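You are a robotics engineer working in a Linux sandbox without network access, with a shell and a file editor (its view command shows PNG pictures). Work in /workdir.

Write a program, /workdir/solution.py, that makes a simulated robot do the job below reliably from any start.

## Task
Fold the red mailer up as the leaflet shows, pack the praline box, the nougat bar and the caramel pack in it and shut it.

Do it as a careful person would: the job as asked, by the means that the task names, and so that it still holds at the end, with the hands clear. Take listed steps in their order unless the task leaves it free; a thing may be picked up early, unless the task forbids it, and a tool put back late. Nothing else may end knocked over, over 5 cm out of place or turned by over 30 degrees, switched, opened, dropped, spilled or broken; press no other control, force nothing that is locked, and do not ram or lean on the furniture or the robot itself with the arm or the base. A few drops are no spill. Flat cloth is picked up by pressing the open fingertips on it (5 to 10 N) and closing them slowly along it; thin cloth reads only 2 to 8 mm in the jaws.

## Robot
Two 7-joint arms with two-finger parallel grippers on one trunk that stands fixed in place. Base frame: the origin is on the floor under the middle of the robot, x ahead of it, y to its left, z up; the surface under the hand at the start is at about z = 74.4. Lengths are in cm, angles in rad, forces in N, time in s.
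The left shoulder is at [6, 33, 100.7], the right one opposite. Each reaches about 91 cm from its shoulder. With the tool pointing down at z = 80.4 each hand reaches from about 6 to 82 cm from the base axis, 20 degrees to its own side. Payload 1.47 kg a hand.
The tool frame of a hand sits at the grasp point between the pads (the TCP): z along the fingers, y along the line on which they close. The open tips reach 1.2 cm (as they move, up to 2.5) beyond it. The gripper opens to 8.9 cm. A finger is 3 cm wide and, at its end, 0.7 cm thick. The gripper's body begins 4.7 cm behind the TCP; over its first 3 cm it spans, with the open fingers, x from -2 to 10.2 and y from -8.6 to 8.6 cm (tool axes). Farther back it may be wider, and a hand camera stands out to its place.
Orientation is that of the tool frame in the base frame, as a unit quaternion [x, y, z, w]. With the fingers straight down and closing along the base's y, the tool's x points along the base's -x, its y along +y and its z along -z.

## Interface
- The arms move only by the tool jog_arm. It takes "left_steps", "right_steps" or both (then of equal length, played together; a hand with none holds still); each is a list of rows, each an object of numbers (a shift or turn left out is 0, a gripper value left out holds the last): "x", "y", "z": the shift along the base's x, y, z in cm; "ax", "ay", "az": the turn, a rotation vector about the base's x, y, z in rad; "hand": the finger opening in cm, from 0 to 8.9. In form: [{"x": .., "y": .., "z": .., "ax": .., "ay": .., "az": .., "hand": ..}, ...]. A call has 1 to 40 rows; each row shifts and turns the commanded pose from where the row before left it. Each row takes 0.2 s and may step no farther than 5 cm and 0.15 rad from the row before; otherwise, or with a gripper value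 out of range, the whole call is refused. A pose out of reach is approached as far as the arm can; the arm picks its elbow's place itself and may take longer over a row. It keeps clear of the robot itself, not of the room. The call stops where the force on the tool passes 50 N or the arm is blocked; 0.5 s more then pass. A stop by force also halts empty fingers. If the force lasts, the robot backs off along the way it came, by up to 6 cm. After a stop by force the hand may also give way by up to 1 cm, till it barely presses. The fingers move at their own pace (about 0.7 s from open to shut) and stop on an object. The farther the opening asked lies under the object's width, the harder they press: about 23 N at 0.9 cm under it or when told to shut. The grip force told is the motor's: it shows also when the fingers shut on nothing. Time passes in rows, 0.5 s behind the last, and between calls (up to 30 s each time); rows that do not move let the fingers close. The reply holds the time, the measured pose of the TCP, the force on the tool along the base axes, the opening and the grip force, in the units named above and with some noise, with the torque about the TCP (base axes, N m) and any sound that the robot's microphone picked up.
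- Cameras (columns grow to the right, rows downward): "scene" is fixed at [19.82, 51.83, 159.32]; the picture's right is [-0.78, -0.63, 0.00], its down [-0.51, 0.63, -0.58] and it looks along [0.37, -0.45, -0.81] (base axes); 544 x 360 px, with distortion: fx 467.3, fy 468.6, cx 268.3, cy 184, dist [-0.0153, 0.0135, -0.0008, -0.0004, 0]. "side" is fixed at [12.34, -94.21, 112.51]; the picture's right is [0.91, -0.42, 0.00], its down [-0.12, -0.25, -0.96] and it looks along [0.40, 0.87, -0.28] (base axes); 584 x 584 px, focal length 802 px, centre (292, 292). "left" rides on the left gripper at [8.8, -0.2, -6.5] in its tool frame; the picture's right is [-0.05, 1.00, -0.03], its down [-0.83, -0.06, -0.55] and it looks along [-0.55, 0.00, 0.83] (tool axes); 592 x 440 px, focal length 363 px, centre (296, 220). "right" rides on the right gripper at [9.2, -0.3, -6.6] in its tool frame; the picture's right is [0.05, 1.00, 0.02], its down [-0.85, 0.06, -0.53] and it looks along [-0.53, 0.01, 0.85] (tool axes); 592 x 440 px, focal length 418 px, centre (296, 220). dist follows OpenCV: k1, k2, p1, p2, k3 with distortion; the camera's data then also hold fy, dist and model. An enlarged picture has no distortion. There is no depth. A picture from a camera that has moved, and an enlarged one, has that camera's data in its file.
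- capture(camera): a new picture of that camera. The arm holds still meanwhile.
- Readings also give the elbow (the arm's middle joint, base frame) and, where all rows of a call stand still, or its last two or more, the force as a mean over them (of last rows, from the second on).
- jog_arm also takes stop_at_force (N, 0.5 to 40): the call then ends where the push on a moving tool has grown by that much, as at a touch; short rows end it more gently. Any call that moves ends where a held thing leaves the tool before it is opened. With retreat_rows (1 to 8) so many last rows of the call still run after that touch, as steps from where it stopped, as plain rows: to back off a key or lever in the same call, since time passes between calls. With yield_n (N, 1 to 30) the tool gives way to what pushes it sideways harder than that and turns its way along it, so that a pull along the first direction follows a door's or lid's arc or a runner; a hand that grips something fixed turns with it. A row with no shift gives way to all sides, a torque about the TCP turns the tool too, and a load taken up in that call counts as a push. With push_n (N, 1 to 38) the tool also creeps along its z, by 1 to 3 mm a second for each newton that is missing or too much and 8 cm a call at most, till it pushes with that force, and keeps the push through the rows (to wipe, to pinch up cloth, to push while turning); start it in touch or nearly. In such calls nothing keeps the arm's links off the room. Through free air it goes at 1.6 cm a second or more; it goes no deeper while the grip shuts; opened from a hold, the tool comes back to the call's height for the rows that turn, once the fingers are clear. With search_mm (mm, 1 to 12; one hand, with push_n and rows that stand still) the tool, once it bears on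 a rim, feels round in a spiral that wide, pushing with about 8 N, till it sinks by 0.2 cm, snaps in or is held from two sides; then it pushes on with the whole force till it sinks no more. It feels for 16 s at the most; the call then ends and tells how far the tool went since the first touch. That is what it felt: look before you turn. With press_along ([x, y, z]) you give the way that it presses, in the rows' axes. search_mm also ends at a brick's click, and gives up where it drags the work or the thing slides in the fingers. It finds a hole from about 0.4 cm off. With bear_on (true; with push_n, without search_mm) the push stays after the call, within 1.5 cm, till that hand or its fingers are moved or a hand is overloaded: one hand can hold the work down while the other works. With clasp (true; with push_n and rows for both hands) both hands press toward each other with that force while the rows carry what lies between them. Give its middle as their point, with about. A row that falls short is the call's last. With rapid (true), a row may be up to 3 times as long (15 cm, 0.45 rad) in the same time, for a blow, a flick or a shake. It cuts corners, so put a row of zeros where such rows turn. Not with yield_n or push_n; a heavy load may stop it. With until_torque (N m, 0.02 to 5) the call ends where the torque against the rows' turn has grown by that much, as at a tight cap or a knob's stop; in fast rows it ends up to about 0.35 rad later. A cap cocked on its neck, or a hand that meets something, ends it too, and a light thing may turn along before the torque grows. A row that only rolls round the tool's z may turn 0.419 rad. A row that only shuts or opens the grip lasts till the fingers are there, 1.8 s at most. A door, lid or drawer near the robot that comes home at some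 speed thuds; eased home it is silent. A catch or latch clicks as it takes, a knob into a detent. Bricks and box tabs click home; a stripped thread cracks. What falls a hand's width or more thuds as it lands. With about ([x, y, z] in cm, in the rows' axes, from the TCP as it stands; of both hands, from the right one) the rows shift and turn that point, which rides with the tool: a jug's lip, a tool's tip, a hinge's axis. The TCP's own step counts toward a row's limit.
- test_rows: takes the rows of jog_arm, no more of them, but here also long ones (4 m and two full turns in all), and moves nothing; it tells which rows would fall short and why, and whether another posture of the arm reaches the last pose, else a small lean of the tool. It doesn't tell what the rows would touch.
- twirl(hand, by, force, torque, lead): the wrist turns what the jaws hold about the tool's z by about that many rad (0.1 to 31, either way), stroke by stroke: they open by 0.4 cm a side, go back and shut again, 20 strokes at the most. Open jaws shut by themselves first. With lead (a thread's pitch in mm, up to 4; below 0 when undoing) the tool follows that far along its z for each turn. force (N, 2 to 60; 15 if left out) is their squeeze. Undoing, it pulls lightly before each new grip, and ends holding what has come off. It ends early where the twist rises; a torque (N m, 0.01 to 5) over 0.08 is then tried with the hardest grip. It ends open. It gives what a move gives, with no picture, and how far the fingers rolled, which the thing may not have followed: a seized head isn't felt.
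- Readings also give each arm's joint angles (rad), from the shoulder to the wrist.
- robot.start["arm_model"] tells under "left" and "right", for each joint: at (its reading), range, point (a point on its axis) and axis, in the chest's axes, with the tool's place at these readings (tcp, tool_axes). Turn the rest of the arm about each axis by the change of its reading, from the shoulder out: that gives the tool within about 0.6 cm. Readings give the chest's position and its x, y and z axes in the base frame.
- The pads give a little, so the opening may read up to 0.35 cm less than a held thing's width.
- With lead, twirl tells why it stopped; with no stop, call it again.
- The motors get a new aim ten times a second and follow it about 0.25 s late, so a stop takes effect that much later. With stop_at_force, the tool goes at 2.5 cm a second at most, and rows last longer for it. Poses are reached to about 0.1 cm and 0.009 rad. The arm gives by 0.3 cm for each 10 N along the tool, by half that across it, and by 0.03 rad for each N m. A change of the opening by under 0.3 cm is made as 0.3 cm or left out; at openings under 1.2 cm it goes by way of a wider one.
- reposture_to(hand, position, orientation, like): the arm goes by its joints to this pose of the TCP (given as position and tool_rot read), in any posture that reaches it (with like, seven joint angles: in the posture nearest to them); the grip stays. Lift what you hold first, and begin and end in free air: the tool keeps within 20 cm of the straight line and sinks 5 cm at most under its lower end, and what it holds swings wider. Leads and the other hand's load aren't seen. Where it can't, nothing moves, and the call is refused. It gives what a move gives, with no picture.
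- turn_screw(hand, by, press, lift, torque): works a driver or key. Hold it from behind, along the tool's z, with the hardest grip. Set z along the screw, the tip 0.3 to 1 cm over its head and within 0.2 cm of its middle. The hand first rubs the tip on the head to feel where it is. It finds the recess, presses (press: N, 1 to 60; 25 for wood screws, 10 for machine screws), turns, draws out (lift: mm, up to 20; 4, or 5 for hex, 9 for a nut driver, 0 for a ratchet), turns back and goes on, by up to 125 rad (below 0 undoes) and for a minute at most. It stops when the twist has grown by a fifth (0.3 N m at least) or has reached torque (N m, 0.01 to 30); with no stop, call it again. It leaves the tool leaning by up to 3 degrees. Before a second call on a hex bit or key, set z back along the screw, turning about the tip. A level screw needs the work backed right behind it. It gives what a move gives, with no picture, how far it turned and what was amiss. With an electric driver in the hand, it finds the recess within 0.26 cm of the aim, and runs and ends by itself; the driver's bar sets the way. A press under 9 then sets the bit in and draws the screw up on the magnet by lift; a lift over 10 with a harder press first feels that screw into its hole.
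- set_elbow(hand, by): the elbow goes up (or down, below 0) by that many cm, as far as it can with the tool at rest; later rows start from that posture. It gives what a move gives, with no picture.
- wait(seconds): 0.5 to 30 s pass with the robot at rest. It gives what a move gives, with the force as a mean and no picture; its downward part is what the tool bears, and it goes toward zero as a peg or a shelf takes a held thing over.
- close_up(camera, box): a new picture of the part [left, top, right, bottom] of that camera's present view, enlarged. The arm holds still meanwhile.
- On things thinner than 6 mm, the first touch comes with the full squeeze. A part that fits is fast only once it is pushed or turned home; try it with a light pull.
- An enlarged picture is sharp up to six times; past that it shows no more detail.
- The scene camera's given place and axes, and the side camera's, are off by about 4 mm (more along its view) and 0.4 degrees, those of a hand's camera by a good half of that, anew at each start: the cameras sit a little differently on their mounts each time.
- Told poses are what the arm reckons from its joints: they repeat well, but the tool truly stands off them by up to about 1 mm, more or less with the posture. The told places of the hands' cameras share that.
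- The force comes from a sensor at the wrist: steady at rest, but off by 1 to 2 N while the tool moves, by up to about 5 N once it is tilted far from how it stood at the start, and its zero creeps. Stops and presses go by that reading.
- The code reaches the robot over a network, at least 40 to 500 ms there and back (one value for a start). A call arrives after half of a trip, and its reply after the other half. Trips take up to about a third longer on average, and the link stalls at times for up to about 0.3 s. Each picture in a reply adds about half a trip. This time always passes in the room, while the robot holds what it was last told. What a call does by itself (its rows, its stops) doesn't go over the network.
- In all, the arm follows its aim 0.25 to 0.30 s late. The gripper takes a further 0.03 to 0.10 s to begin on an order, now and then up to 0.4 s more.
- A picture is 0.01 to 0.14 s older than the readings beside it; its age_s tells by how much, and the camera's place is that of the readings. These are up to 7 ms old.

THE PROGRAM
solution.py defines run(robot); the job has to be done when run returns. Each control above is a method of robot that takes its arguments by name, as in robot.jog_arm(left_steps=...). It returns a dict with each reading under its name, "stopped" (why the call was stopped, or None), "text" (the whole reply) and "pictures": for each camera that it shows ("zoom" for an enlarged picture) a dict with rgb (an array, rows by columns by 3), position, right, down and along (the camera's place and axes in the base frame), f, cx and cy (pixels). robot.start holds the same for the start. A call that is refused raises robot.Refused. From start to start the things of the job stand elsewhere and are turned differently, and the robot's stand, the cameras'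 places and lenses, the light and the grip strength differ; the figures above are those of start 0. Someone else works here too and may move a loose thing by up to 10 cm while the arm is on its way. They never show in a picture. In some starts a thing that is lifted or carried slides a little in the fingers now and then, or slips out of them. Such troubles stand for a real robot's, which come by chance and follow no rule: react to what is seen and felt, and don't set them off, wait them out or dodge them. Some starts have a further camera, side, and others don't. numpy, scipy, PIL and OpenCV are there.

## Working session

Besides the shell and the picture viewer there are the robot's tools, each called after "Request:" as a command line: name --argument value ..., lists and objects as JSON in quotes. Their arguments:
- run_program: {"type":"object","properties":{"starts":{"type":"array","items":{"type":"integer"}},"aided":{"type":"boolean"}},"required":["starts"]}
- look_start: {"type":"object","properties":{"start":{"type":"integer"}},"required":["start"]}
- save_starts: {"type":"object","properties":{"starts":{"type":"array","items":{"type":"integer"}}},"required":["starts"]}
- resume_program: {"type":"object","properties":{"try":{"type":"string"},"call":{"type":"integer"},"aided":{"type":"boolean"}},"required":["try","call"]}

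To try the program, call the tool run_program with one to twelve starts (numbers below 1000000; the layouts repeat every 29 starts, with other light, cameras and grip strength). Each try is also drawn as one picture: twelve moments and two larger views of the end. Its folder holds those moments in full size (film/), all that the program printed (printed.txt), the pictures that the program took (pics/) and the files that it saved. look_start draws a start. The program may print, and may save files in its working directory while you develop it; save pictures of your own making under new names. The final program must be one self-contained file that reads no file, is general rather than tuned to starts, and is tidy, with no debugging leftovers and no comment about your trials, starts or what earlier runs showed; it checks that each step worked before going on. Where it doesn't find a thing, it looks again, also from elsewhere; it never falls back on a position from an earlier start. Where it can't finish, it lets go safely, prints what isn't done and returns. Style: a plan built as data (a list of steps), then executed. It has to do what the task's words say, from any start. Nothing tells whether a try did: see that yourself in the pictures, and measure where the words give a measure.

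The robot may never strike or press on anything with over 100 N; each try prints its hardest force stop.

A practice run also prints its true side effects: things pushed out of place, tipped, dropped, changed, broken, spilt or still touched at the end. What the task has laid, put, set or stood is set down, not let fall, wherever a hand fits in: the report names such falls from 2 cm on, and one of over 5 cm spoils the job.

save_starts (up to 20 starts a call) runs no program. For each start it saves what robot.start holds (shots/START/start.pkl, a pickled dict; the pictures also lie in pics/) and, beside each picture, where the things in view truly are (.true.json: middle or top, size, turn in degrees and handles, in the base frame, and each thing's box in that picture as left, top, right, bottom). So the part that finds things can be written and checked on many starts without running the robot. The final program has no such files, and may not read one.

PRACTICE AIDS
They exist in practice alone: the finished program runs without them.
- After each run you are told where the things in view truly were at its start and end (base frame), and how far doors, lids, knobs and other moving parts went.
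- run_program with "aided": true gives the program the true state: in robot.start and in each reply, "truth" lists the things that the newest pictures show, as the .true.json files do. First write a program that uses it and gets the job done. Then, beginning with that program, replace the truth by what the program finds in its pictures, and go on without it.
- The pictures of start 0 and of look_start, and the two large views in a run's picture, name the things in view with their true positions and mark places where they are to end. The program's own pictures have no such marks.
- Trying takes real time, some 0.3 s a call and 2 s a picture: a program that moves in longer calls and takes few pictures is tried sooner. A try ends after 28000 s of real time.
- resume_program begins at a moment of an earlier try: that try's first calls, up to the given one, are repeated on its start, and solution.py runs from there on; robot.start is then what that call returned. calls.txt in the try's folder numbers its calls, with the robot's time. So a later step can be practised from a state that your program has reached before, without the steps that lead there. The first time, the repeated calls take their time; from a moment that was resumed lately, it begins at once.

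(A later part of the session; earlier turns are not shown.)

```bash
cd /workdir && sed -n 346,640p dev/fold.py
```

```text
def wing_stroke(h):
    return sweep_stroke(partial(wing_pose, h), -18, 182)


def sweep(job, h, stroke):
    """Sweeps a flap round, holds it so that the crease sets, and checks that it was there, pushing back."""
    job.travel(h, *stroke)
    job.move(h, stroke[1:2])
    require(not job.move(h, stroke[1:-8], 1, stop_at_force=15), "the flap is caught")
    job.wait(11)
    pushed = job.force(h)
    st(job, 'swept', h)
    job.move(h, stroke[-8:], 1.5)
    job.wait(3)
    st(job, 'spring %.2f' % np.linalg.norm(pushed - job.force(h)), h, idle=pushed)
    require(np.linalg.norm(pushed - job.force(h)) > 0.28, "the flap did not come along")


def fold_ear(job, h, end):
    hold(job, -h, hold_base)
    sweep(job, h, ear_stroke(h, end))


def fold_wing(job, h):
    hold(job, -h, hold_wall)
    sweep(job, h, wing_stroke(h))


# ---------------------------------------------------------------- side walls

def side_lift(h):
    fold = vec(0, 16.92 * h, CARD / 2)
    grasp = flap_grip(h, fold * V, 3.4, 0)

    def at(angle):
        point, axes, _ = swung(grasp, fold, h * U, 0.35 * angle)
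        return point - fold + on_arc(vec(0, 9.3 * h, CARD / 2), h * V, 7.55 - min(angle, 70) / 65, angle), axes, 0

    return [at(t) for t in np.linspace(0, 88, 19)], [at(t) for t in np.linspace(88, 55, 6)]


def rolling_leeway(job, shift):
    return min(job.posture(h, Frame(shift * U, 0).poses_to_base(roll_and_rock(h)), True)[0] for h in NAME)


def raise_side(job, h, how):
    """Creases a side's folds, with the inner wall as the handle; a cramped arm then slides the box farther off."""
    lift, relax = side_lift(h)
    hold(job, -h, how)
    take_flap(job, h, 16.92 * h * V, 6.73, 7, lift + relax)
    job.move(h, lift, 1)
    st(job, '88', h)
    require(has_card(job, h), "the side wall slid out of the fingers")
    job.wait(10)
    job.move(h, relax, 1)
    st(job, '55', h)
    del job.holds[-h]
    job.rise(-h)
    if h == LEFT:
        shift = max(range(9), key=lambda shift: rolling_leeway(job, shift) - 0.01 * shift)
        st(job, 'way %.2f shift %d' % (rolling_leeway(job, shift), shift))
        job.move(h, [job.shifted(h, shift * U)], 0.7)
        job.frame = job.frame.moved(shift, 0, 0)
    let_go(job, h, 5)
    st(job, 'left', h)


def hold_ears(job, h):
    """Stands the fingertips on the top edges of a side's two ears and draws both long walls upright by them.

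    The first draw leaves the fingers near the ears' tips, so they take hold again farther back.
    """
    above = tips_at((0.3, 9.55 * h, 9), turn(W, 7 * h) @ facing(h * V, v=2 * h), 8.9)
    job.travel(h, above)
    for force, openings in ((6, (7.5, 6, 4.5)), (9, (7.8, 6.7))):
        job.move(h, [lifted(job.shifted(h), above[0][2] + 1), above], 1)
        require(job.touch(h, -3 * W, 4), "the ears are not under the fingers")
        job.push(h, job.shifted(h), force, 3, stay=True)
        for opening in openings:
            job.push(h, job.shifted(h, vec(-0.06, -0.06 * h, 0), opening), force, 3, stay=True)
            st(job, 'drawn %.2f' % (job.place(h)[2] - tip_reach(job.width(h))), h)
    require(job.place(h)[2] > 7, "the fingers slid off the ears")


def roll_stroke(h):
    """From beside the inner wall over the top with it, till it hangs down inside."""
    axes, out = facing(-U, u=-14), h * V
    fold = vec(1.6, 9.1 * h, 7.65)

    def at(t):
        point = fold + 4.8 * (cos(t) * W - sin(t) * out) + CARD / 2 * (cos(t) * out + sin(t) * W)
        point += np.interp(t, (70, 110, 180), (0.65, 0, -0.5)) * out
        return pad_at(point, axes, 6 if t < 90 else np.interp(t, (90, 115), (10.6, 9.5)) - point @ out, -out)

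    return [pad_at((1.6, 19.5 * h, 10.5), axes, 6, -out)] + [at(t) for t in np.linspace(30, 180, 26)]


def second_roll_stroke(h):
    """For a side that has sprung open again: the outer finger sets it upright before the roll is finished."""
    roll = roll_stroke(h)
    return [pad_at(on_arc(vec(1.6, 9.6 * h, 0), h * V, 6.4, t), roll[0][1], 8.9, h * V)
            for t in np.linspace(28, 88, 9)] + roll[13:]


def rocked(h, pose, angle):
    return swung(pose, vec(0, 8.94 * h, 4), h * U, angle)


def roll_and_rock(h):
    roll = roll_stroke(h)
    return roll[:1] + roll[1::5] + [rocked(h, roll[-1], 5), roll[-1]]


def is_latched(job, h):
    for hand in (h, -h):
        park(job, hand)
    job.raised.add(("side", h))
    if not job.look(h, 0.8):
        job.raised.remove(("side", h))
    return ("side", h) in job.raised


def roll_side(job, h, how):
    """Rolls the inner wall over the ears with one finger, the other backing the outer wall, and presses it home."""
    again = ("inner wall", h) in job.raised
    if again and is_latched(job, h):
        return
    locate(job, -h)
    job.holds[-h] = how
    how(job, -h)
    stroke = second_roll_stroke(h) if again else roll_stroke(h)
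    job.travel(h, stroke[0], *roll_and_rock(h)[1:], firm=True)
    job.raised.add(("inner wall", h))
    job.move(h, stroke, 1)
    st(job, 'rolled', h)
    job.grip(h, 1.0)
    heard, lean = job.clicks, 0
    job.push(h, job.shifted(h), 14, 10)
    for angle, force in ((0, 12), (5, 28), (6, 35), (8, 39), (2, 40), (7, 43)):
        if job.clicks == heard:
            job.move(h, [rocked(h, job.shifted(h), t) for t in np.linspace(0, angle - lean, 5)])
            job.lean_in(h, force)
            st(job, 'press %d %.2f' % (angle, job.place(h)[2]), h)
            lean = angle
    job.move(h, [rocked(h, job.shifted(h), t) for t in np.linspace(0, -lean, 5)])
    st(job, 'home %.2f %s' % (job.place(h)[2], np.round(job.joints(h), 1)), h)
    job.move(h, [(job.place(h) + up * W, stroke[-1][1], opening) for up, opening in ((0.1, 1), (1, 3))], 0.5)
    job.move(h, [job.shifted(h, 8 * W)])
    require(is_latched(job, h), "the side wall springs open again")


# ---------------------------------------------------------------- packing

def find_sweet(job, h, sweet):
    """Looks the table over, then measures the sweet from close above; other spots get round any glare."""
    for spot in ((0, -32), (12, -20), (-12, -40), (12, -44), (-10, -18), (6, -4)):
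        hover(job, h, job.frame.from_base(WORKPLACE.to_base((*spot, 0))), 55)
        if rough := spot_sweet(job.view(h), job.frame, sweet, 1):
            inward = heading(bearing(job.shoulder(h) - rough[0]))
            for aside in (0 * U, 9 * inward, 9 * np.cross(W, inward), -9 * np.cross(W, inward)):
                hover(job, h, rough[0] + aside, 30)
                if top := spot_sweet(job.view(h), job.frame, sweet, 0.35):
                    st(job, 'item %s %.0f %.2f %.2f' % (job.frame.to_base(top[0])[:2], bearing(top[1]) + job.frame.yaw, *top[2:]))
                    return top
    raise Trouble("it is not to be seen")


def carry_stroke(middle, axis, width, along, goal, way):
    """From the grasp low over the table, turning clear of the box, then over the rim and down to the goal."""
    turning, lean, longer, sign = way
    axes = leaning(sign * axis, lean)
    grasp = tips_at(middle + (0.5 + 1.25 * abs(sin(lean))) * W, axes, width)[0]
    angle = (bearing(along) - bearing(sign * axis) + 180) % 360 - 180
    angle -= longer * 360 * np.sign(angle)
    clear = vec(grasp[0] if turning is None else turning, np.clip(grasp[1], -40, -29), 6.5)
    place = goal + turn(W, angle) @ (grasp - middle)
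    return ([(point, axes, None) for point in (grasp, vec(*grasp[:2], 6.5))]
            + [(clear, turn(W, t) @ axes, None) for t in np.linspace(0, angle, 4)]
            + [(point, leaning(along, lean), None) for point in
               (vec(place[0], -23, 6.5), vec(place[0], -19, 11.5), vec(*place[:2], 11.5), place)])


def set_down(job, h, pose, width):
    job.descend(h, (pose[0] + 0.9 * W, *pose[1:]))
    job.carrying = False
    require(job.touch(h, -(pose[0][2] - 0.5) * W, 2), "it does not come to rest")
    st(job, 'laid %.2f' % (job.place(h)[2] - pose[0][2]), h)
    job.grip(h, width + 0.7)
    job.move(h, [job.shifted(h, 9 * W)], 1.5)


def is_packed(job, h, sweet, goal):
    locate(job, h)
    view = job.view(h)
    share = job.share(view, wrapping(view, sweet), grid((-5, 4), (-3, 8), goal[2] + SWEET_HEIGHT, 0.2))
    st(job, 'packed %.2f' % share)
    return share > 0.06


def pack(job, sweet, along, goal, leans):
    """Lays a sweet on the pile in the box, lengthwise along the given way; if it sits badly, it is put back."""
    h = RIGHT
    park(job, -h)
    if is_packed(job, h, sweet, goal):
        return
    middle, axis, length, width = find_sweet(job, h, sweet)
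    axis = axis * np.sign(axis @ middle)
    stroke = partial(carry_stroke, middle, axis, width, along, goal)
    signs = [sign for sign in (1, -1) if sign > 0 or np.any(np.abs(middle - 11 * axis)[:2] > (11, 18))]
    way = job.easiest(itertools.product((None, 8, 18), leans, (0, 1), signs), lambda way: [(h, stroke(way))])
    pick, *carry, put = stroke(way)
    job.travel(h, (*pick[:2], width + 1.8), *carry, put)
    held = job.grip(h, width - 0.7)
    st(job, 'picked', h)
    require(abs(held - width) < 0.5, "it is not between the fingers")
    job.carrying = True
    job.move(h, carry)
    under = job.frame.to_base(goal + carry[-1][0] - put[0])
    slid = overhang(job.view(h), sweet, under, job.frame.axes @ along) - length / 2
    st(job, 'slid %.2f' % slid, h)
    known = job.frame
    if job.look(-h) and job.frame.distance(known) < 0.6:
        job.frame = known
    shift = -slid * along * (abs(slid) > 0.3)
    job.move(h, [(carry[-1][0] + shift, *put[1:])])
    if abs(slid) > 1.6 or job.move(h, [(put[0] + shift + 1.2 * W, *put[1:])], 0.5, stop_at_force=5):
        job.move(h, carry[::-1])
        set_down(job, h, pick, width)
        raise Trouble("it does not go into the box")
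    set_down(job, h, (put[0] + shift, *put[1:]), width)
    require(is_packed(job, h, sweet, goal), "it is not in the box")


# ---------------------------------------------------------------- the lid

def hook(h, u, w, lean=-8, v=2.8):
    """The shut fingers with the corner of their tips that faces the lid at this place."""
    axes = facing(U, lean, np.interp(w, (9, 20), (10, 35)) * h)
    return tips_at(vec(u, v * h, w) - 1.4 * axes[:, 0], axes, 0)


def lid_strokes(h):
    """Laying the lid down; then bending the tuck over the front wall and lifting it over the rim."""
    arc = [on_arc(LID_CREASE + vec(2.8, 0, 0.6), U, *at)[::2] for at in np.linspace((15.5, 85), (16.3, 140), 7)]
    lay = (11, 26), (11, 22.7), *arc, (-6.5, 15.7), (-8.2, 9.3, -8, 0)
    bend = ((-9.5, 5.6, -8, 0), (-9.5, 1.3, -4, 0), (-8, 1.4, 0, 0), (-6.9, 2.4, 0, 0), (-6.8, 5, 4, 1.4),
            (-6.6, 8, 7), (-4.7, 8, 6))
    return [hook(h, *at) for at in lay], [hook(h, *at) for at in bend]


def on_lid(h, angle):
    return tips_at(on_arc(LID_CREASE, U, 7, 90 + angle) + vec(0.7, 4.5 * h, 0.65), facing(h * V, v=25 * h), 0)


def shut_lid(job, h):
    """One hand guides the tuck in behind the front wall, like a shoehorn, while the other presses the lid down."""
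    def press(first, last):
        arc = [on_lid(-h, t) for t in np.linspace(first, last, 6)]
        require(not job.move(-h, arc, 0.5, stop_at_force=15), "the lid sticks")
        st(job, 'pressed to %d' % last, -h, h)

    hold(job, -h, hold_beside_lid)
    lay, bend = lid_strokes(h)
    job.travel(h, *lay, *bend)
    require(not job.move(h, lay, 1.5, stop_at_force=7), "a wing catches on the rim")
    st(job, 'down', h, -h)
    job.push(-h, swung(job.shifted(-h), vec(0, -9.45 * h, RIM), -h * U, 14), 9, stay=True)
    job.bear_down(-h, 30)
    st(job, 'firm', h, -h)
    require(not job.move(h, bend, 0.3, stop_at_force=25), "the tuck does not bend")
    st(job, 'bent %s' % job.place(h), h, -h)
    require(job.touch(h, -1.5 * W), "the front wall is not under the finger")
    job.bear_down(h, 15)
    st(job, 'horn %s' % job.place(h), h)
    del job.holds[-h]
    job.travel(-h, on_lid(-h, 35), on_lid(-h, 90))
    press(35, 50)
    job.push(h, swung(job.shifted(h), vec(-5.9, 0, RIM), V, -10), 15, stay=True)
    st(job, 'tilted', h, -h)
    press(50, 69)
    job.move(h, [job.shifted(h, vec(0, 0, 1.2)), job.shifted(h, vec(-3, 0, 3))], 0.5)
    park(job, h)
    press(69, 86)
    job.touch(-h, -1.3 * W, 7)
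    st(job, 'home %.2f' % (job.place(-h)[2] - on_lid(-h, 90)[0][2]), -h)
    job.wait(10)
    park(job, -h)
    for hand in NAME:
        require(job.look(hand, 0.8), "the tuck is not inside")
    view = job.view(h)
    st(job, 'gape %.2f' % job.share(view, view.red > RED, grid((-5, -1), (10.2, 10.8), RIM, 0.2) * (1, -h, 1)))
    require(job.share(view, view.red > RED, grid((-5, -1), (10.2, 10.8), RIM, 0.2) * (1, -h, 1)) < 0.3, "the lid gapes")
```

```bash
cd /workdir && cat dev/see.py
```

```text
# ---------------------------------------------------------------- seeing the mailer

def traced(*corners):
    """Pairs of close points along edges of the mailer's left half; the card lies to the left of their direction."""
    return np.array([(a + t * (b - a), a + t * (b - a) + 0.05 * unit(b - a))
                     for a, b in itertools.pairwise(np.array([(*corner, CARD)[:3] for corner in corners]))
                     for t in np.linspace(0, 1, int(np.linalg.norm(b - a) / 0.45) + 2)[1:-1]]).reshape(-1, 2, 3)


def on_side(h, edges):
    return edges if h == LEFT else edges[:, ::-1] * (1, -1, 1)


HALF_BLANK = traced((30.55, 0), (30.55, 6.4), (29.15, 7.75), (23.9, 7.75), (21.5, 14.2), (17.85, 14.2), (14.9, 12.05),
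                    (13.5, 10.1), (12.55, 10), (12.4, 12), (11, 14.5), (6.05, 14.5), (6.05, 16.2), (5.65, 16.4),
                    (5.33, 23.6), (-5.33, 23.6), (-5.65, 16.4), (-6.05, 16.2), (-6.05, 14.5), (-11, 14.5),
                    (-12.4, 12), (-12.6, 9.2), (-12.8, 9), (-12.8, 1))
BLANK = np.vstack([on_side(h, HALF_BLANK) for h in NAME])
HALF_BOX = np.vstack([traced((6, 9.45, 3), (6, 9.32, 0.15), (-5.95, 9.32, 0.15), (-5.95, 9.45, RIM)),
                      traced((-5.66, 8, RIM), (-5.66, 1, RIM)), traced((-5.66, -1, RIM), (-5.66, -7, RIM))])


def fixed_edges(raised, h):
    """The edges on that hand's side that do not depend on how far a crease has sprung back."""
    if ("side", h) in raised:
        return on_side(h, HALF_BOX)
    u, v, _ = HALF_BLANK[:, 0].T
    flat = [(v > 14.6) | (u * end < 0) | (("wall", end) not in raised) for end in (FRONT, BACK)]
    return on_side(h, HALF_BLANK[np.all(flat, 0)])


class View:
    """A hand camera's picture, as logarithms: of its brightness, and of its red and its blue over its green."""

    def __init__(self, picture, mount, table=None):
        logs = np.log(cv2.GaussianBlur(picture["rgb"].astype(np.float32), (0, 0), 0.7) + 6)
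        self.light, self.red, self.blue = logs[..., 1], logs[..., 0] - logs[..., 1], logs[..., 2] - logs[..., 1]
        self.position, self.axes = picture["position"], np.transpose([picture[k] for k in ("right", "down", "along")])
        self.focal, self.centre = picture["f"], vec(picture["cx"], picture["cy"])
        self.mount, self.table = mount, table

    def project(self, points):
        local = ((points - self.position) @ self.axes - self.mount[:3]) @ Rot.from_rotvec(self.mount[3:]).as_matrix()
        return self.centre + self.focal * local[..., :2] / np.maximum(local[..., 2:], 1)

    def across(self, edges, offsets):
        """For each edge, the pixels that lie so many cm outside it, and their direction."""
        pixels = self.project(edges)
        outward = unit(pixels[..., 1, ::-1] - pixels[..., 0, ::-1]) * (-1, 1)
        scale = self.focal / np.linalg.norm(edges[..., :1, :] - self.position, axis=-1, keepdims=True)
        return pixels[..., :1, :] + scale * np.reshape(offsets, (-1, 1)) * outward[..., None, :], outward

    def contrast(self, edges):
        """The share of the edges that have red inside and none outside."""
        inside, outside = np.moveaxis(sample(self.red, self.across(edges, (-1, 1))[0]), -1, 0)
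        return np.mean((inside > RED) & (inside - outside > 0.3), -1)

    def surroundings(self, edges):
        """The red and the blue of the lighter half of what lies outside the edges."""
        light, red, blue = (sample(image, self.across(edges, 1.5)[0]) for image in (self.light, self.red, self.blue))
        lit = light > np.nanmedian(light) - 0.2
        return np.median(red[lit]), np.median(blue[lit])

    def borders(self, edges, reach):
        """Where the red ends near each edge: which edges show that, the pixels and the outward directions."""
        pixels, outward = self.across(edges, np.arange(-reach - 0.3, reach + 0.301, 0.02))
        profile = np.clip(sample(self.red, pixels), 0.1, 1.1)
        fall = -np.nan_to_num(ndimage.gaussian_filter1d(profile, 7, order=1, mode="nearest"))
        best = fall.argmax(1)
        clear = (fall.max(1) > 0.011) & (best >= 15) & (best < fall.shape[1] - 15)
        return clear, pixels[clear, best[clear]], outward[clear]


def sample(image, pixels):
    """The picture's values at these pixels, NaN outside it."""
    return ndimage.map_coordinates(image, np.moveaxis(pixels[..., ::-1], -1, 0), order=1, cval=np.nan)


def search(view, edges, frame, reach, turns):
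    """The place on a grid round the frame at which the edges fit the picture best."""
    shifts = np.array(list(itertools.product(*[np.arange(-reach, reach + 0.1, 1.25)] * 2, [0])))
    scores = [view.contrast(frame.moved(0, 0, yaw).to_base(edges[::len(edges) // 80 + 1]) + shifts[:, None, None])
              - 0.004 * np.linalg.norm(shifts, axis=1) - 0.001 * abs(yaw) for yaw in turns]
    i, j = np.unravel_index(np.argmax(scores), np.shape(scores))
    return Frame(frame.origin + shifts[j], frame.yaw + turns[i])


def fit(views, edges, frame, mounts=(), height_doubt=0.0):
    """Lays the edges on the pictures, correcting the given camera mounts; gives the frame and the least share met."""
    doubts = np.r_[3, 3, 10, height_doubt, np.tile(MOUNT_DOUBT, len(mounts))]

    def adopt(values):
        values = values * doubts
        for mount, value in zip(mounts, values[4:].reshape(-1, 6)):
            mount[:] = value
        return frame.moved(*values[:4])

    def misses(values):
        points = adopt(values).to_base(edges[:, 0])
        return [((view.project(points[clear]) - pixels) * outward).sum(1)
                for view, (clear, pixels, outward) in zip(views, found)]

    def costs(values):
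        miss = np.concatenate(misses(values))
        return np.r_[np.sign(miss) * np.sqrt(np.log1p((miss / (3 * reach)) ** 2)), 2 * values]

    best = np.zeros(len(doubts))
    for reach in (2 if mounts else 1.3, 1, 0.6, 0.35, 0.3):
        found = [view.borders(adopt(best).to_base(edges), reach) for view in views]
        best = least_squares(costs, best).x
    place = adopt(best)
    in_sight = [np.isfinite(sample(view.red, view.project(place.to_base(edges[:, 0])))).sum() for view in views]
    return place, min(np.sum(np.abs(miss) < 2) / max(count, 0.7 * len(edges)) for miss, count in zip(misses(best), in_sight))


# ---------------------------------------------------------------- seeing the sweets

def wrapping(view, sweet):
    """The pixels that have the colour of that sweet's wrapping, judged against the table's."""
    red, blue = view.red - view.table[0], view.blue - view.table[1]
    bright = np.maximum(view.light - np.percentile(view.light, 70), 0)
    return {"blue": (blue - red > 0.3) & (view.blue > -0.17) & (view.red < 0.3),
            "green": (red < -0.16) & (view.red < 0.03) & (view.blue < -0.15),
            "yellow": (0.6 * bright - blue > 0.33) & (view.blue < -0.45) & (np.abs(view.red - 0.27) < 0.33),
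            }[sweet.colour].astype(np.float32)


def grid(first, second, height, step):
    return np.stack(np.meshgrid(np.arange(*first, step), np.arange(*second, step), [height]), -1)[:, :, 0]


def top_face(corners, eye):
    """The middle, direction, length and width of a sweet's top, from an outline that may take in its sides."""
    short, long = sorted(np.diff(corners[:3], axis=0), key=np.linalg.norm)
    middle, sizes = corners.mean(0) * (1, 1, 0), []
    for side in (long, short):
        aside, size = (eye - middle) @ unit(side), np.linalg.norm(side)
        flank = max(abs(aside) - size / 2, 0) * SWEET_HEIGHT / (eye[2] - SWEET_HEIGHT)
        middle = middle - np.sign(aside) * flank / 2 * unit(side)
        sizes.append(size - flank - 0.08)
    return middle, unit(long), *sizes


def spot_sweet(view, frame, sweet, slack):
    """The top face of the patch that looks most like the sweet, or None; the slack is for its proportions."""
    eye = frame.from_base(view.position)
    plane = grid((-45, 45), (-45, 45), SWEET_HEIGHT, 0.1) + eye * (1, 1, 0)
    mask = (sample(wrapping(view, sweet), view.project(frame.to_base(plane))) > 0.5).astype(np.uint8)
    for how, size in ((cv2.MORPH_CLOSE, 5), (cv2.MORPH_OPEN, 9)):
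        mask = cv2.morphologyEx(mask, how, cv2.getStructuringElement(cv2.MORPH_ELLIPSE, (size, size)))
        patches, _ = cv2.findContours(mask, cv2.RETR_EXTERNAL, cv2.CHAIN_APPROX_SIMPLE)
        cv2.fillPoly(mask, patches, 1)
    best, least = None, 1.0
    for patch in (patch for patch in patches if cv2.contourArea(patch) > 1000):
        box = cv2.minAreaRect(patch)
        _, _, length, width = top = top_face(plane[0, 0] + 0.1 * np.c_[cv2.boxPoints(box), np.zeros(4)], eye)
        unlike = max(abs(length / sweet.length - 1) / 0.2, abs(length * sweet.width / sweet.length - width) / slack,
                     (1 - cv2.contourArea(patch) / np.prod(box[1])) / 0.3)
        if unlike < least:
            best, least = top, unlike
    return best


def overhang(view, sweet, middle, along):
    """How far the underside of the sweet in the hand reaches from where its middle should be."""
    strip = grid((1.5, 9), (-1, 1), 0, 0.05)
    share = sample(wrapping(view, sweet), view.project(Frame(middle, bearing(along)).to_base(strip))).mean(0)
    return strip[0, np.nancumsum(share - 0.3).argmax(), 0] + 0.15


class Job(Arms):
    """The arms and their cameras, with what is known of the mailer."""

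    def __init__(self, robot):
        super().__init__(robot, WORKPLACE)
        self.mounts, self.tables = {h: np.zeros(6) for h in NAME}, {}
        self.holds, self.raised = {}, set()

    def view(self, h):
        return View(self.robot.capture(camera=NAME[h])["pictures"][NAME[h]], self.mounts[h], self.tables.get(h))

    def look(self, h, share=0.6):
        """Takes the mailer's place from a new picture; tells whether that share of its edges is there."""
        view, edges = self.view(h), fixed_edges(self.raised, h)
        frame, met = fit([view], edges, search(view, edges, self.frame, 12.5, range(-24, 25, 4)))
        if met > share:
            self.frame = frame
        st(self, 'look %s %.2f' % (NAME[h], met))
        return met > share

    def share(self, view, mask, points):
        """The share of these places that the mask covers in the picture."""
        return np.mean(sample(mask.astype(np.float32), view.project(self.frame.to_base(points))) > 0.5)
```

```bash
cd /workdir && grep -n -A22 "fold the right wing" runs/076_start38/log.txt | head -40 | cut -c1-420; echo; dev/l 076_start39 | sed -n '/right back ear/,$p' | head -90
```

```text
163:== fold the right wing in 422 1026
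164-  look right 1.00  [-0.1  0.   0.2] 0/0 LLW=102
165-  look right 0.97  [-0.1  0.1  0.2] 1/0 LLW=102
166-  tight right -0.06   [-0.2  0.2  0.2] 1/0 LLW=102
167-   ! 436 jog_arm ['right hand out of reach, approached as far as the arm can: row 4 (row 4: the arm is stretched; short by 1.1 cm and 0.0 rad)'] ['r'] [0.1, 0.2, -0.7] [0.3, -0.3, -0.5] [([47.0, 25.3], -70.0)]
168-  joints [0.051, -0.176, -0.042, 2.779, -0.187, 0.379, -2.62] [0.712, 1.197, -0.792, 0.403, 1.056, 1.7, 1.716] [-2.63  9.09  7.49] [  8.5  -17.33  18.39]
169-  TROUBLE a pose is out of reach l F[ 0.2  0.2 -0.7] w0.97 r F[ 0.2 -0.4 -0.5] w0.00 [-0.2  0.2  0.2] 1/0 LLW=102
170-   ! 440 jog_arm ['right hand out of reach, approached as far as the arm can: row 1 (row 1: the arm is stretched; short by 0.8 cm and 0.0 rad)'] ['r'] [1.2, -0.4, -0.4] [0.7, -0.2, -0.4] [([47.0, 25.2], -70.0)]
171-   ! 441 jog_arm ['right hand out of reach, approached as far as the arm can: row 1 (row 1: the arm is stretched; short by 2.0 cm and 0.0 rad)'] ['r'] [0.4, -0.2, -0.4] [0.5, -0.2, -0.2] [([47.0, 25.3], -70.0)]
172:== fold the right wing in 446 1074
173-   ! 447 jog_arm ['right hand out of reach, approached as far as the arm can: row 1 (row 1: the arm is stretched; short by 2.1 cm and 0.0 rad)'] ['r'] [1.0, -0.1, -0.6] [0.7, 0.0, -0.1] [([47.0, 25.2], -70.0)]
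174-  joints [-0.38, -0.461, 0.01, 2.231, 0.005, 1.372, 1.536] [0.667, 1.161, -0.71, 0.344, 0.981, 1.742, 1.749] [-2.01 21.98 31.02] [  8.09 -18.12  21.8 ]
175-  TROUBLE a pose is out of reach l F[ 0.9 -0.4 -0.6] w8.57 r F[ 0.7 -0.2 -0.1] w1.47 [-0.2  0.1  0.2] 1/0 LLW=102
176-   ! 450 jog_arm ['right hand out of reach, approached as far as the arm can: row 1 (row 1: the arm is stretched; short by 2.1 cm and 0.0 rad)'] ['r'] [1.0, 0.1, -0.5] [0.2, 0.0, -0.5] [([47.0, 25.2], -70.0)]
177:== fold the right wing in 450 1078
178-   ! 451 jog_arm ['right hand out of reach, approached as far as the arm can: row 1 (row 1: the arm is stretched; short by 1.9 cm and 0.0 rad)'] ['r'] [0.7, 0.0, -0.5] [0.7, -0.4, -0.5] [([47.0, 25.2], -70.0)]
179-  joints [-0.38, -0.461, 0.01, 2.231, 0.005, 1.372, 1.536] [0.62, 1.138, -0.515, 0.295, 0.806, 1.751, 1.794] [-2.01 21.98 31.03] [  7.8  -18.61  23.76]
180-  TROUBLE a pose is out of reach l F[ 0.7 -0.2 -0.5] w8.57 r F[ 0.5 -0.6 -0.5] w1.47 [-0.2  0.1  0.2] 1/0 LLW=102
181-   ! 454 jog_arm ['right hand out of reach, approached as far as the arm can: row 1 (row 1: the arm is stretched; short by 2.1 cm and 0.0 rad)'] ['r'] [0.5, 0.1, -0.7] [0.5, 0.0, -0.1] [([47.0, 25.2], -70.0)]
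182:== fold the right wing in 454 1082
183-   ! 455 jog_arm ['right hand out of reach, approached as far as the arm can: row 1 (row 1: the arm is stretched; short by 2.6 cm and 0.0 rad)'] ['r'] [0.7, -0.1, -0.7] [0.3, 0.3, -0.5] [([47.0, 25.2], -70.0)]
184-  joints [-0.38, -0.461, 0.01, 2.231, 0.005, 1.372, 1.536] [0.62, 1.098, -0.461, 0.328, 0.749, 1.751, 1.796] [-2.01 21.98 31.02] [  7.5  -18.79  25.07]
185-  TROUBLE a pose is out of reach l F[ 0.6 -0.3 -0.7] w8.57 r F[ 0.4  0.2 -0.5] w1.47 [-0.2  0.1  0.2] 1/0 LLW=102
186-   ! 458 jog_arm ['right hand out of reach, approached as far as the arm can: row 1 (row 1: the arm is stretched; short by 2.6 cm and 0.0 rad)'] ['r'] [0.8, -0.1, -0.7] [0.4, 0.1, 0.0] [([47.0, 25.2], -70.0)]
187-STATE {'mounts': {1: [0.1717, 0.3071, 0.056, 0.0059, -0.0005, 0.0018], -1: [-0.0062, 0.1073, 0.1144, 0.002, -0.0006, 0.0055]}, 'tables': {1: [0.07999999821186066, -0.47999998927116394], -1: [0.25999999046325684, -0.4399999976158142]}, 'z': np.float64(74.41)}

== fold the right back ear in 105 224
  swept r F[-0.  -0.3  0.1] w0.00  BW=60 FW=78 LBE=16 RBE=153 RFE=15
  spring 0.22 r F[ 0.   0.2 -0.1] w0.00  BW=55 FW=78 LBE=16 RFE=15
  joints [0.106, 0.01, 0.031, 2.766, 0.881, 0.445, 0.932] [1.129, 0.44, -0.171, 2.403, 0.229, -0.239, 2.211] [0.01 3.84 2.8 ] [  2.12 -13.17   4.51]
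  TROUBLE the flap did not come along l F[-2.  -0.4 25.1] w5.23 r F[-0.  -0.1  0. ] w0.00  BW=55 FW=78 LBE=16 RFE=15
== fold the right back ear in 137 289
  swept r F[-0.8  0.2  0.3] w0.00  BW=29 FW=74 LBE=16 RBE=142 RFE=15
  spring 1.16 r F[ 1.  -0.4 -0.5] w0.00  BW=40 FW=74 LBE=16 RFE=15
== fold the right front ear in 153 333
  swept r F[ 1.1 -0.4  0.4] w0.00  BW=40 FW=67 LBE=16 RFE=158
  spring 0.92 r F[-0.7  0.  -0.6] w0.00  BW=40 FW=67 LBE=16
== fold the left back ear in 165 372
  swept l F[-0.9  0.   0.6] w0.00  BW=29 FW=67 LBE=141
  spring 1.36 l F[ 1.2 -0.7  0.2] w0.00  BW=38 FW=67 LBE=84
== fold the left front ear in 186 423
  tight left 0.28    BW=38 FW=67 LBE=84
  swept l F[ 0.9 -0.1  0.5] w0.00  BW=39 FW=67 LBE=84 LFE=158
  spring 0.71 l F[-0.5 -0.1 -0.5] w0.00  BW=39 FW=67 LBE=84
== raise the left side wall 198 461
  88 l F[-1.3  1.4 -3.1] w0.29  BW=39 FW=67 LIW=6
  55 l F[ 2.  -2.6 -3.1] w0.31  BW=39 FW=67 LBE=84 LIW=20 LOW=60 LWT=4
  left l F[ 0.2 -0.2  0.3] w4.97  BW=39 FW=67 LBE=84 LIW=21 LOW=50 LWT=4
== roll the left inner wall in 223 522
   ! 240 jog_arm ['row 1 (right hand): LEFT'] ['r'] [0.4, -0.4, 0.7] [1.0, -0.8, 1.4] [([41.7, 22.1], -87.0)]
  tight left 0.30 [ 1.55  0.99 -2.35  2.34  0.84  1.47  2.13]  [ 1.5 -0.3  0.1] 0/0 BW=43 LBE=84 LOW=49
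  rolled l F[ 0.4 -6.3 14.6] w2.23 [1.5 0.3 0.1] -1/0 BW=40 LIW=127 LWT=32 RFE=79
  press 0 3.66 l F[-0.3  1.8  9.2] w1.03 [1.4 0.3 0.1] 0/0 BW=39 LIW=119 LWT=59 RFE=79
   ! 254 jog_arm ['row 5 (left hand): LEFT'] ['l'] [0.8, 0.1, 1.9] [-0.4, -0.8, 3.0] [([42.0, 22.7], -87.0)]
  press 5 3.51 l F[-5.9 -4.7 28. ] w1.27 [1.5 0.3 0.1] -1/0 BW=39 LIW=111 LWT=69 RFE=80
   ! 261 jog_arm ['heard: click, click'] ['l'] [-6.2, -7.7, 34.3] [0.6, 0.4, 2.9] [([42.1, 22.7], -88.0)]
  press 6 3.26 l F[-6.6 -7.4 34.3] w1.37 [1.5 0.3 0.1] -1/0 BW=38 RFE=80
   ! 262 jog_arm ['row 5 (left hand): LEFT'] ['l'] [-0.4, -0.7, 4.2] [-0.2, 0.7, 3.2] [([42.1, 22.6], -88.0)]
   ! 263 jog_arm ['row 1 (left hand): LEFT'] ['l'] [-0.6, -1.2, 3.7] [-0.7, -0.2, 3.4] [([42.1, 22.6], -88.0)]
  home 3.32 [ 1.8  1.1 -1.5  2.7  1.6  1.   2.3] l F[-0.7 -1.2  3.7] w1.08 [1.5 0.2 0.1] -1/0 BW=38 RFE=80
== raise the right side wall 272 616
  88 r F[-3.3 -2.  -0.9] w0.31  BW=38 RIW=9
  55 r F[-0.8  0.3 -1.7] w0.29  BW=38 RIW=23 ROW=59
  left r F[ 0.6 -0.2 -1.1] w4.97 [0.9 0.1 3.3] -1/33 BW=38 RIW=24 ROW=49
== roll the right inner wall in 299 681
  joints [-0.321, -0.332, -0.009, 1.721, -0.007, 1.752, 1.276] [0.738, 0.298, 0.093, 1.894, 0.058, 0.878, 0.752] [-1.96 22.   46.01] [ -0.01 -14.2   1
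  TROUBLE the mailer is not to be seen as it should be by now l F[ 0.1 -0.7  0.1] w8.57 r F[ 0.4 -0.1 -0.9] w4.97 [0.9 0.1 3.3] -1/33 BW=38 RIW=24 ROW
== roll the right inner wall in 314 699
  joints [-0.323, -0.333, -0.005, 1.723, -0.005, 1.751, 1.276] [0.74, 0.017, 0.026, 1.805, 0.002, 1.318, 2.3] [-1.98 21.97 46.01] [ -2.   -21.98  30.9
  TROUBLE the mailer is not to be seen as it should be by now l F[ 0.3 -0.5  0.3] w8.57 r F[ 0.3 -0.2 -1.3] w8.57 [0.9 0.1 3.3] -1/33 BW=38 RIW=24 ROW
== roll the right inner wall in 322 704
  joints [-0.326, -0.333, -0.003, 1.723, -0.005, 1.751, 1.274] [0.74, 0.017, 0.026, 1.805, 0.002, 1.318, 2.3] [-1.99 22.01 46.  ] [ -2.   -21.98  30.9
  TROUBLE the mailer is not to be seen as it should be by now l F[ 0.3 -0.9  0.2] w8.57 r F[ 0.5 -0.2 -1.2] w8.57 [0.9 0.1 3.3] -1/33 BW=38 RIW=24 ROW
== roll the right inner wall in 330 710
  joints [-0.33, -0.335, -0.002, 1.724, -0.005, 1.751, 1.274] [0.74, 0.017, 0.026, 1.805, 0.002, 1.318, 2.3] [-2.01 22.   45.96] [ -2.   -21.98  30.99
  TROUBLE the mailer is not to be seen as it should be by now l F[ 0.4 -0.5  0.2] w8.57 r F[ 0.9 -0.3 -1.2] w8.57 [0.9 0.1 3.3] -1/33 BW=38 RIW=24 ROW
STATE {'mounts': {1: [-0.2075, 0.18, -0.1396, 0.0072, -0.0044, -0.0055], -1: [-0.1931, 0.2708, 0.0988, 0.0038, -0.0002, 0.0021]}, 'tables': {1: [0.270
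```

```bash
cd /workdir && sed -n '/right back ear in 105/,/right front ear/p' runs/076_start39/log.txt | cut -c1-170; for s in 32 34 35 37 38 40 41 42 43; do echo "# $s"; grep -E "swept|spring" runs/076_start$s/log.txt | head -8| sed -E 's/w0.00 \[[^]]*\] -?[0-9]+\/0//' | paste - - | cut -c1-190; done; sed -n '/roll the left/,/rolled/p' runs/076_start39/log.txt | cut -c1-150
```

```text
== fold the right back ear in 105 224
  look right 1.00  [-0.1 -0.1  0.1] -0/0 LBE=16 RFE=15
  look right 1.00  [-0.1 -0.1  0.1] -0/0 BW=74 FW=78 LBE=16 RFE=15
  swept r F[-0.  -0.3  0.1] w0.00 [0.  0.  0.1] 1/0 BW=60 FW=78 LBE=16 RBE=153 RFE=15
  spring 0.22 r F[ 0.   0.2 -0.1] w0.00 [0.  0.  0.1] 1/0 BW=55 FW=78 LBE=16 RFE=15
  joints [0.106, 0.01, 0.031, 2.766, 0.881, 0.445, 0.932] [1.129, 0.44, -0.171, 2.403, 0.229, -0.239, 2.211] [0.01 3.84 2.8 ] [  2.12 -13.17   4.51]
  TROUBLE the flap did not come along l F[-2.  -0.4 25.1] w5.23 r F[-0.  -0.1  0. ] w0.00 [0.  0.  0.1] 1/0 BW=55 FW=78 LBE=16 RFE=15
   ! 133 jog_arm ['row 2 (left hand): LEFT'] ['l'] [0.4, 0.3, 0.3] [0.1, 0.1, -0.3] [([37.4, 21.9], -87.0)]
== fold the right back ear in 137 289
  look right 1.00  [-0.1 -0.1  0.1] -0/0 LBE=16 RFE=15
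  look right 1.00  [ 0.  -0.1  0.1] 0/0 BW=55 FW=74 LBE=16 RFE=15
  swept r F[-0.8  0.2  0.3] w0.00 [ 0.  -0.1  0.1] 0/0 BW=29 FW=74 LBE=16 RBE=142 RFE=15
  spring 1.16 r F[ 1.  -0.4 -0.5] w0.00 [ 0.  -0.1  0.1] 0/0 BW=40 FW=74 LBE=16 RFE=15
== fold the right front ear in 153 333
# 32
  swept r F[ 0.5 -1.1 -0.5]  BW=60 FW=78 LBE=15 RBE=153 RFE=15	  spring 0.51 r F[ 0.4  0.3 -0.1]  BW=58 FW=78 LBE=15 RFE=15
  swept r F[0.  0.6 0.7]  BW=59 FW=66 LBE=15 RFE=157	  spring 0.70 r F[-0.7 -0.2 -0.2]  BW=55 FW=66 LBE=15 RBE=74
  swept l F[-0.1 -0.2  0. ]  BW=59 FW=66 LBE=155 RBE=74	  spring 0.66 l F[ 0.4 -0.4 -0.3]  BW=59 FW=66 RBE=74
  swept l F[ 1.4 -0.2 -0.1]  BW=60 FW=67 LFE=157 RBE=74	  spring 0.83 l F[-0.8 -0.  -0.1]  BW=55 FW=67 LBE=74 RBE=74
# 34
  swept r F[ 0.2 -0.7  0.5]  BW=58 FW=78 LBE=15 RBE=153 RFE=14	  spring 0.88 r F[ 0.1  0.5 -0.7]  BW=55 FW=78 LBE=15 RBE=84 RFE=14
  swept r F[ 0.8 -0.1  0.3]  BW=58 FW=66 LBE=15 RFE=157	  spring 1.18 r F[-1.1  0.  -0.3]  BW=57 FW=66 LBE=15 RBE=74
  swept l F[ 0.3 -0.3  0.3]  BW=60 FW=66 LBE=154 RBE=74	  spring 0.73 l F[ 0.1 -0.2 -0.7]  BW=57 FW=66 RBE=74
  swept l F[1.3 0.  0.2]  BW=58 FW=67 LFE=158 RBE=74	  spring 1.24 l F[-1.1 -0.6 -0.1]  BW=55 FW=67 LBE=74 LFE=95 RBE=74
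# 35
  swept r F[-2.2 -0.1  1.1]  BW=60 FW=78 LBE=16 RBE=153 RFE=15	  spring 0.54 r F[ 0.2  0.3 -0.4]  BW=60 FW=78 LBE=16 RFE=15
  swept r F[2.  0.5 0.5]  BW=60 FW=66 LBE=16 RFE=157	  spring 0.54 r F[-0.4  0.3 -0.2]  BW=60 FW=66 LBE=16 RBE=74
  swept l F[-1.2  0.6 -0.7]  BW=61 FW=66 LBE=156 RBE=74	  spring 0.64 l F[ 0.6  0.2 -0.1]  BW=61 FW=66 RBE=74
  swept l F[-0.2  0.5 -0.5]  BW=61 FW=66 LFE=157 RBE=74	  spring 0.83 l F[-0.7 -0.2 -0.4]  BW=60 FW=66 LBE=75 RBE=74
# 37
  swept r F[ 0.7 -0.6  1.1]  BW=60 FW=78 LBE=16 RBE=154 RFE=15	  spring 0.77 r F[ 0.5  0.3 -0.5]  BW=60 FW=78 LBE=16 RFE=15
  swept r F[ 0.2 -0.1  1.5]  BW=60 FW=66 LBE=16 RFE=156	  spring 0.73 r F[-0.6  0.1 -0.4]  BW=60 FW=66 LBE=16 RBE=74
  swept l F[-0.2  0.3  1.6]  BW=60 FW=66 LBE=155 RBE=74	  spring 0.83 l F[ 0.4  0.2 -0.7]  BW=60 FW=66 RBE=74
  swept l F[0.2 0.7 0.2]  BW=60 FW=67 LFE=158 RBE=74	  spring 0.42 l F[-0.3 -0.3  0. ]  BW=59 FW=67 LBE=75 RBE=74
# 38
  swept r F[ 0.1 -0.8  0.3]  BW=59 FW=78 LBE=16 RBE=154 RFE=15	  spring 0.66 r F[-0.1  0.3 -0.6]  BW=59 FW=78 LBE=16 RFE=15
  swept r F[ 1.1 -0.2 -0.3]  BW=59 FW=66 LBE=16 RFE=157	  spring 0.71 r F[-0.6  0.3  0.1]  BW=55 FW=66 LBE=16 RBE=74
  swept l F[ 0.1  0.5 -0.1]  BW=61 FW=66 LBE=156 RBE=74	  spring 0.65 l F[ 0.4 -0.2 -0.4]  BW=61 FW=66 RBE=74
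  swept l F[ 1.6 -0.1  0.4]  BW=61 FW=67 LFE=157 RBE=74	  spring 0.73 l F[-0.6  0.1 -0.4]  BW=61 FW=67 LBE=75 RBE=74
# 40
  swept r F[-0.7  0.2  0.3]  BW=59 FW=78 LBE=16 RBE=152 RFE=15	  spring 0.67 r F[ 0.4  0.5 -0.2]  BW=54 FW=78 LBE=16 RFE=15
  swept r F[0.5 0.2 0.5]  BW=58 FW=66 LBE=16 RFE=156	  spring 0.57 r F[-0.5 -0.2 -0.2]  BW=57 FW=66 LBE=16 RBE=72
  swept l F[-0.2 -0.1 -0.2]  BW=60 FW=66 LBE=155 RBE=73	  spring 0.60 l F[ 0.4 -0.4 -0.2]  BW=60 FW=66 RBE=73
  swept l F[ 0.6 -0.3 -0.1]  BW=60 FW=67 LFE=158 RBE=73	  spring 0.77 l F[-0.7  0.  -0.3]  BW=60 FW=67 LBE=75 RBE=73
# 41
  swept r F[-0.3  0.4  0.2]  BW=60 FW=78 LBE=15 RBE=154 RFE=15	  spring 0.50 r F[ 0.3 -0.  -0.4]  BW=60 FW=78 LBE=15 RFE=15
  swept r F[ 0.6  0.6 -0.1]  BW=60 FW=66 LBE=15 RFE=157	  spring 0.73 r F[-0.7 -0.2  0.1]  BW=60 FW=66 LBE=15 RBE=74
  swept l F[0.6 0.5 0.5]  BW=61 FW=66 LBE=155 RBE=74	  spring 0.60 l F[ 0.4 -0.4 -0.2]  BW=61 FW=66 RBE=74
  swept l F[ 1.5 -0.3  0.2]  BW=61 FW=67 LFE=157 RBE=74	  spring 0.44 l F[-0.3 -0.1 -0.3]  BW=59 FW=67 LBE=74 RBE=74
# 42
  swept r F[-0.9 -0.3  0.3]  BW=58 FW=78 LBE=15 RBE=153 RFE=15	  spring 0.58 r F[ 0.4 -0.3 -0.3]  BW=55 FW=78 LBE=15 RBE=82 RFE=15
  swept r F[ 1.  -0.3  0.2]  BW=58 FW=65 LBE=15 RFE=157	  spring 0.85 r F[-0.8  0.2 -0.2]  BW=58 FW=65 LBE=15 RBE=74
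  swept l F[-1.  -0.8 -0.2]  BW=61 FW=65 LBE=154 RBE=74	  spring 0.71 l F[ 0.4 -0.5 -0.3]  BW=61 FW=65 RBE=74
  swept l F[ 0.4 -0.4 -0.1]  BW=61 FW=66 LFE=157 RBE=74	  spring 0.60 l F[-0.4 -0.2 -0.4]  BW=59 FW=66 LBE=74 RBE=74
# 43
  swept r F[ 0.  -0.6  0.1]  BW=60 FW=78 RBE=153 RFE=15	  spring 0.81 r F[ 0.4  0.4 -0.6]  BW=56 FW=78 RFE=15
  swept r F[ 0.8 -0.2  0.3]  BW=58 FW=66 RFE=157	  spring 0.57 r F[-0.5  0.  -0.2]  BW=57 FW=66 RBE=73
  swept l F[-1.2  0.1 -0.1]  BW=62 FW=66 LBE=153 RBE=74	  spring 0.81 l F[ 0.7 -0.4 -0.2]  BW=61 FW=66 RBE=74
  swept l F[-0.5 -0.3  0.4]  BW=61 FW=66 LFE=157 RBE=74	  spring 0.37 l F[-0.2 -0.3 -0.1]  BW=61 FW=66 LBE=74 RBE=74
== roll the left inner wall in 223 522
  look right 1.00  [-0.  -0.1  0.1] 0/0 BW=39 FW=67 LBE=84 LIW=21 LOW=50 LWT=4
  drawn 6.27 r F[ 0.6 -0.   4.8] w7.61 [-0.  -0.1  0.1] 0/0 BW=40 FW=82 LBE=84 LIW=21 LOW=50 LWT=4
  drawn 5.69 r F[ 0.6 -1.   5.4] w6.12 [-0.  -0.1  0.1] 0/0 BW=41 LBE=84 LIW=21 LOW=50 LWT=4
  drawn 5.17 r F[ 0.4 -0.1  4.9] w4.63 [-0.  -0.1  0.1] 0/0 BW=45 LBE=84 LIW=21 LOW=50 LWT=4
  drawn 6.20 r F[-2.3 -1.4  7.6] w7.92 [-0.  -0.1  0.1] 0/0 BW=41 LBE=84 LIW=21 LOW=50 LWT=4
   ! 240 jog_arm ['row 1 (right hand): LEFT'] ['r'] [0.4, -0.4, 0.7] [1.0, -0.8, 1.4] [([41.7, 22.1], -87.0)]
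  drawn 5.45 r F[-0.1 -0.5  2.9] w6.89 [ 1.1 -0.3  0.1] 0/0 BW=41 LBE=84 LIW=21 LOW=50 LWT=4
  tight left 0.30 [ 1.55  0.99 -2.35  2.34  0.84  1.47  2.13]  [ 1.5 -0.3  0.1] 0/0 BW=43 LBE=84 LOW=49
  rolled l F[ 0.4 -6.3 14.6] w2.23 [1.5 0.3 0.1] -1/0 BW=40 LIW=127 LWT=32 RFE=79
```

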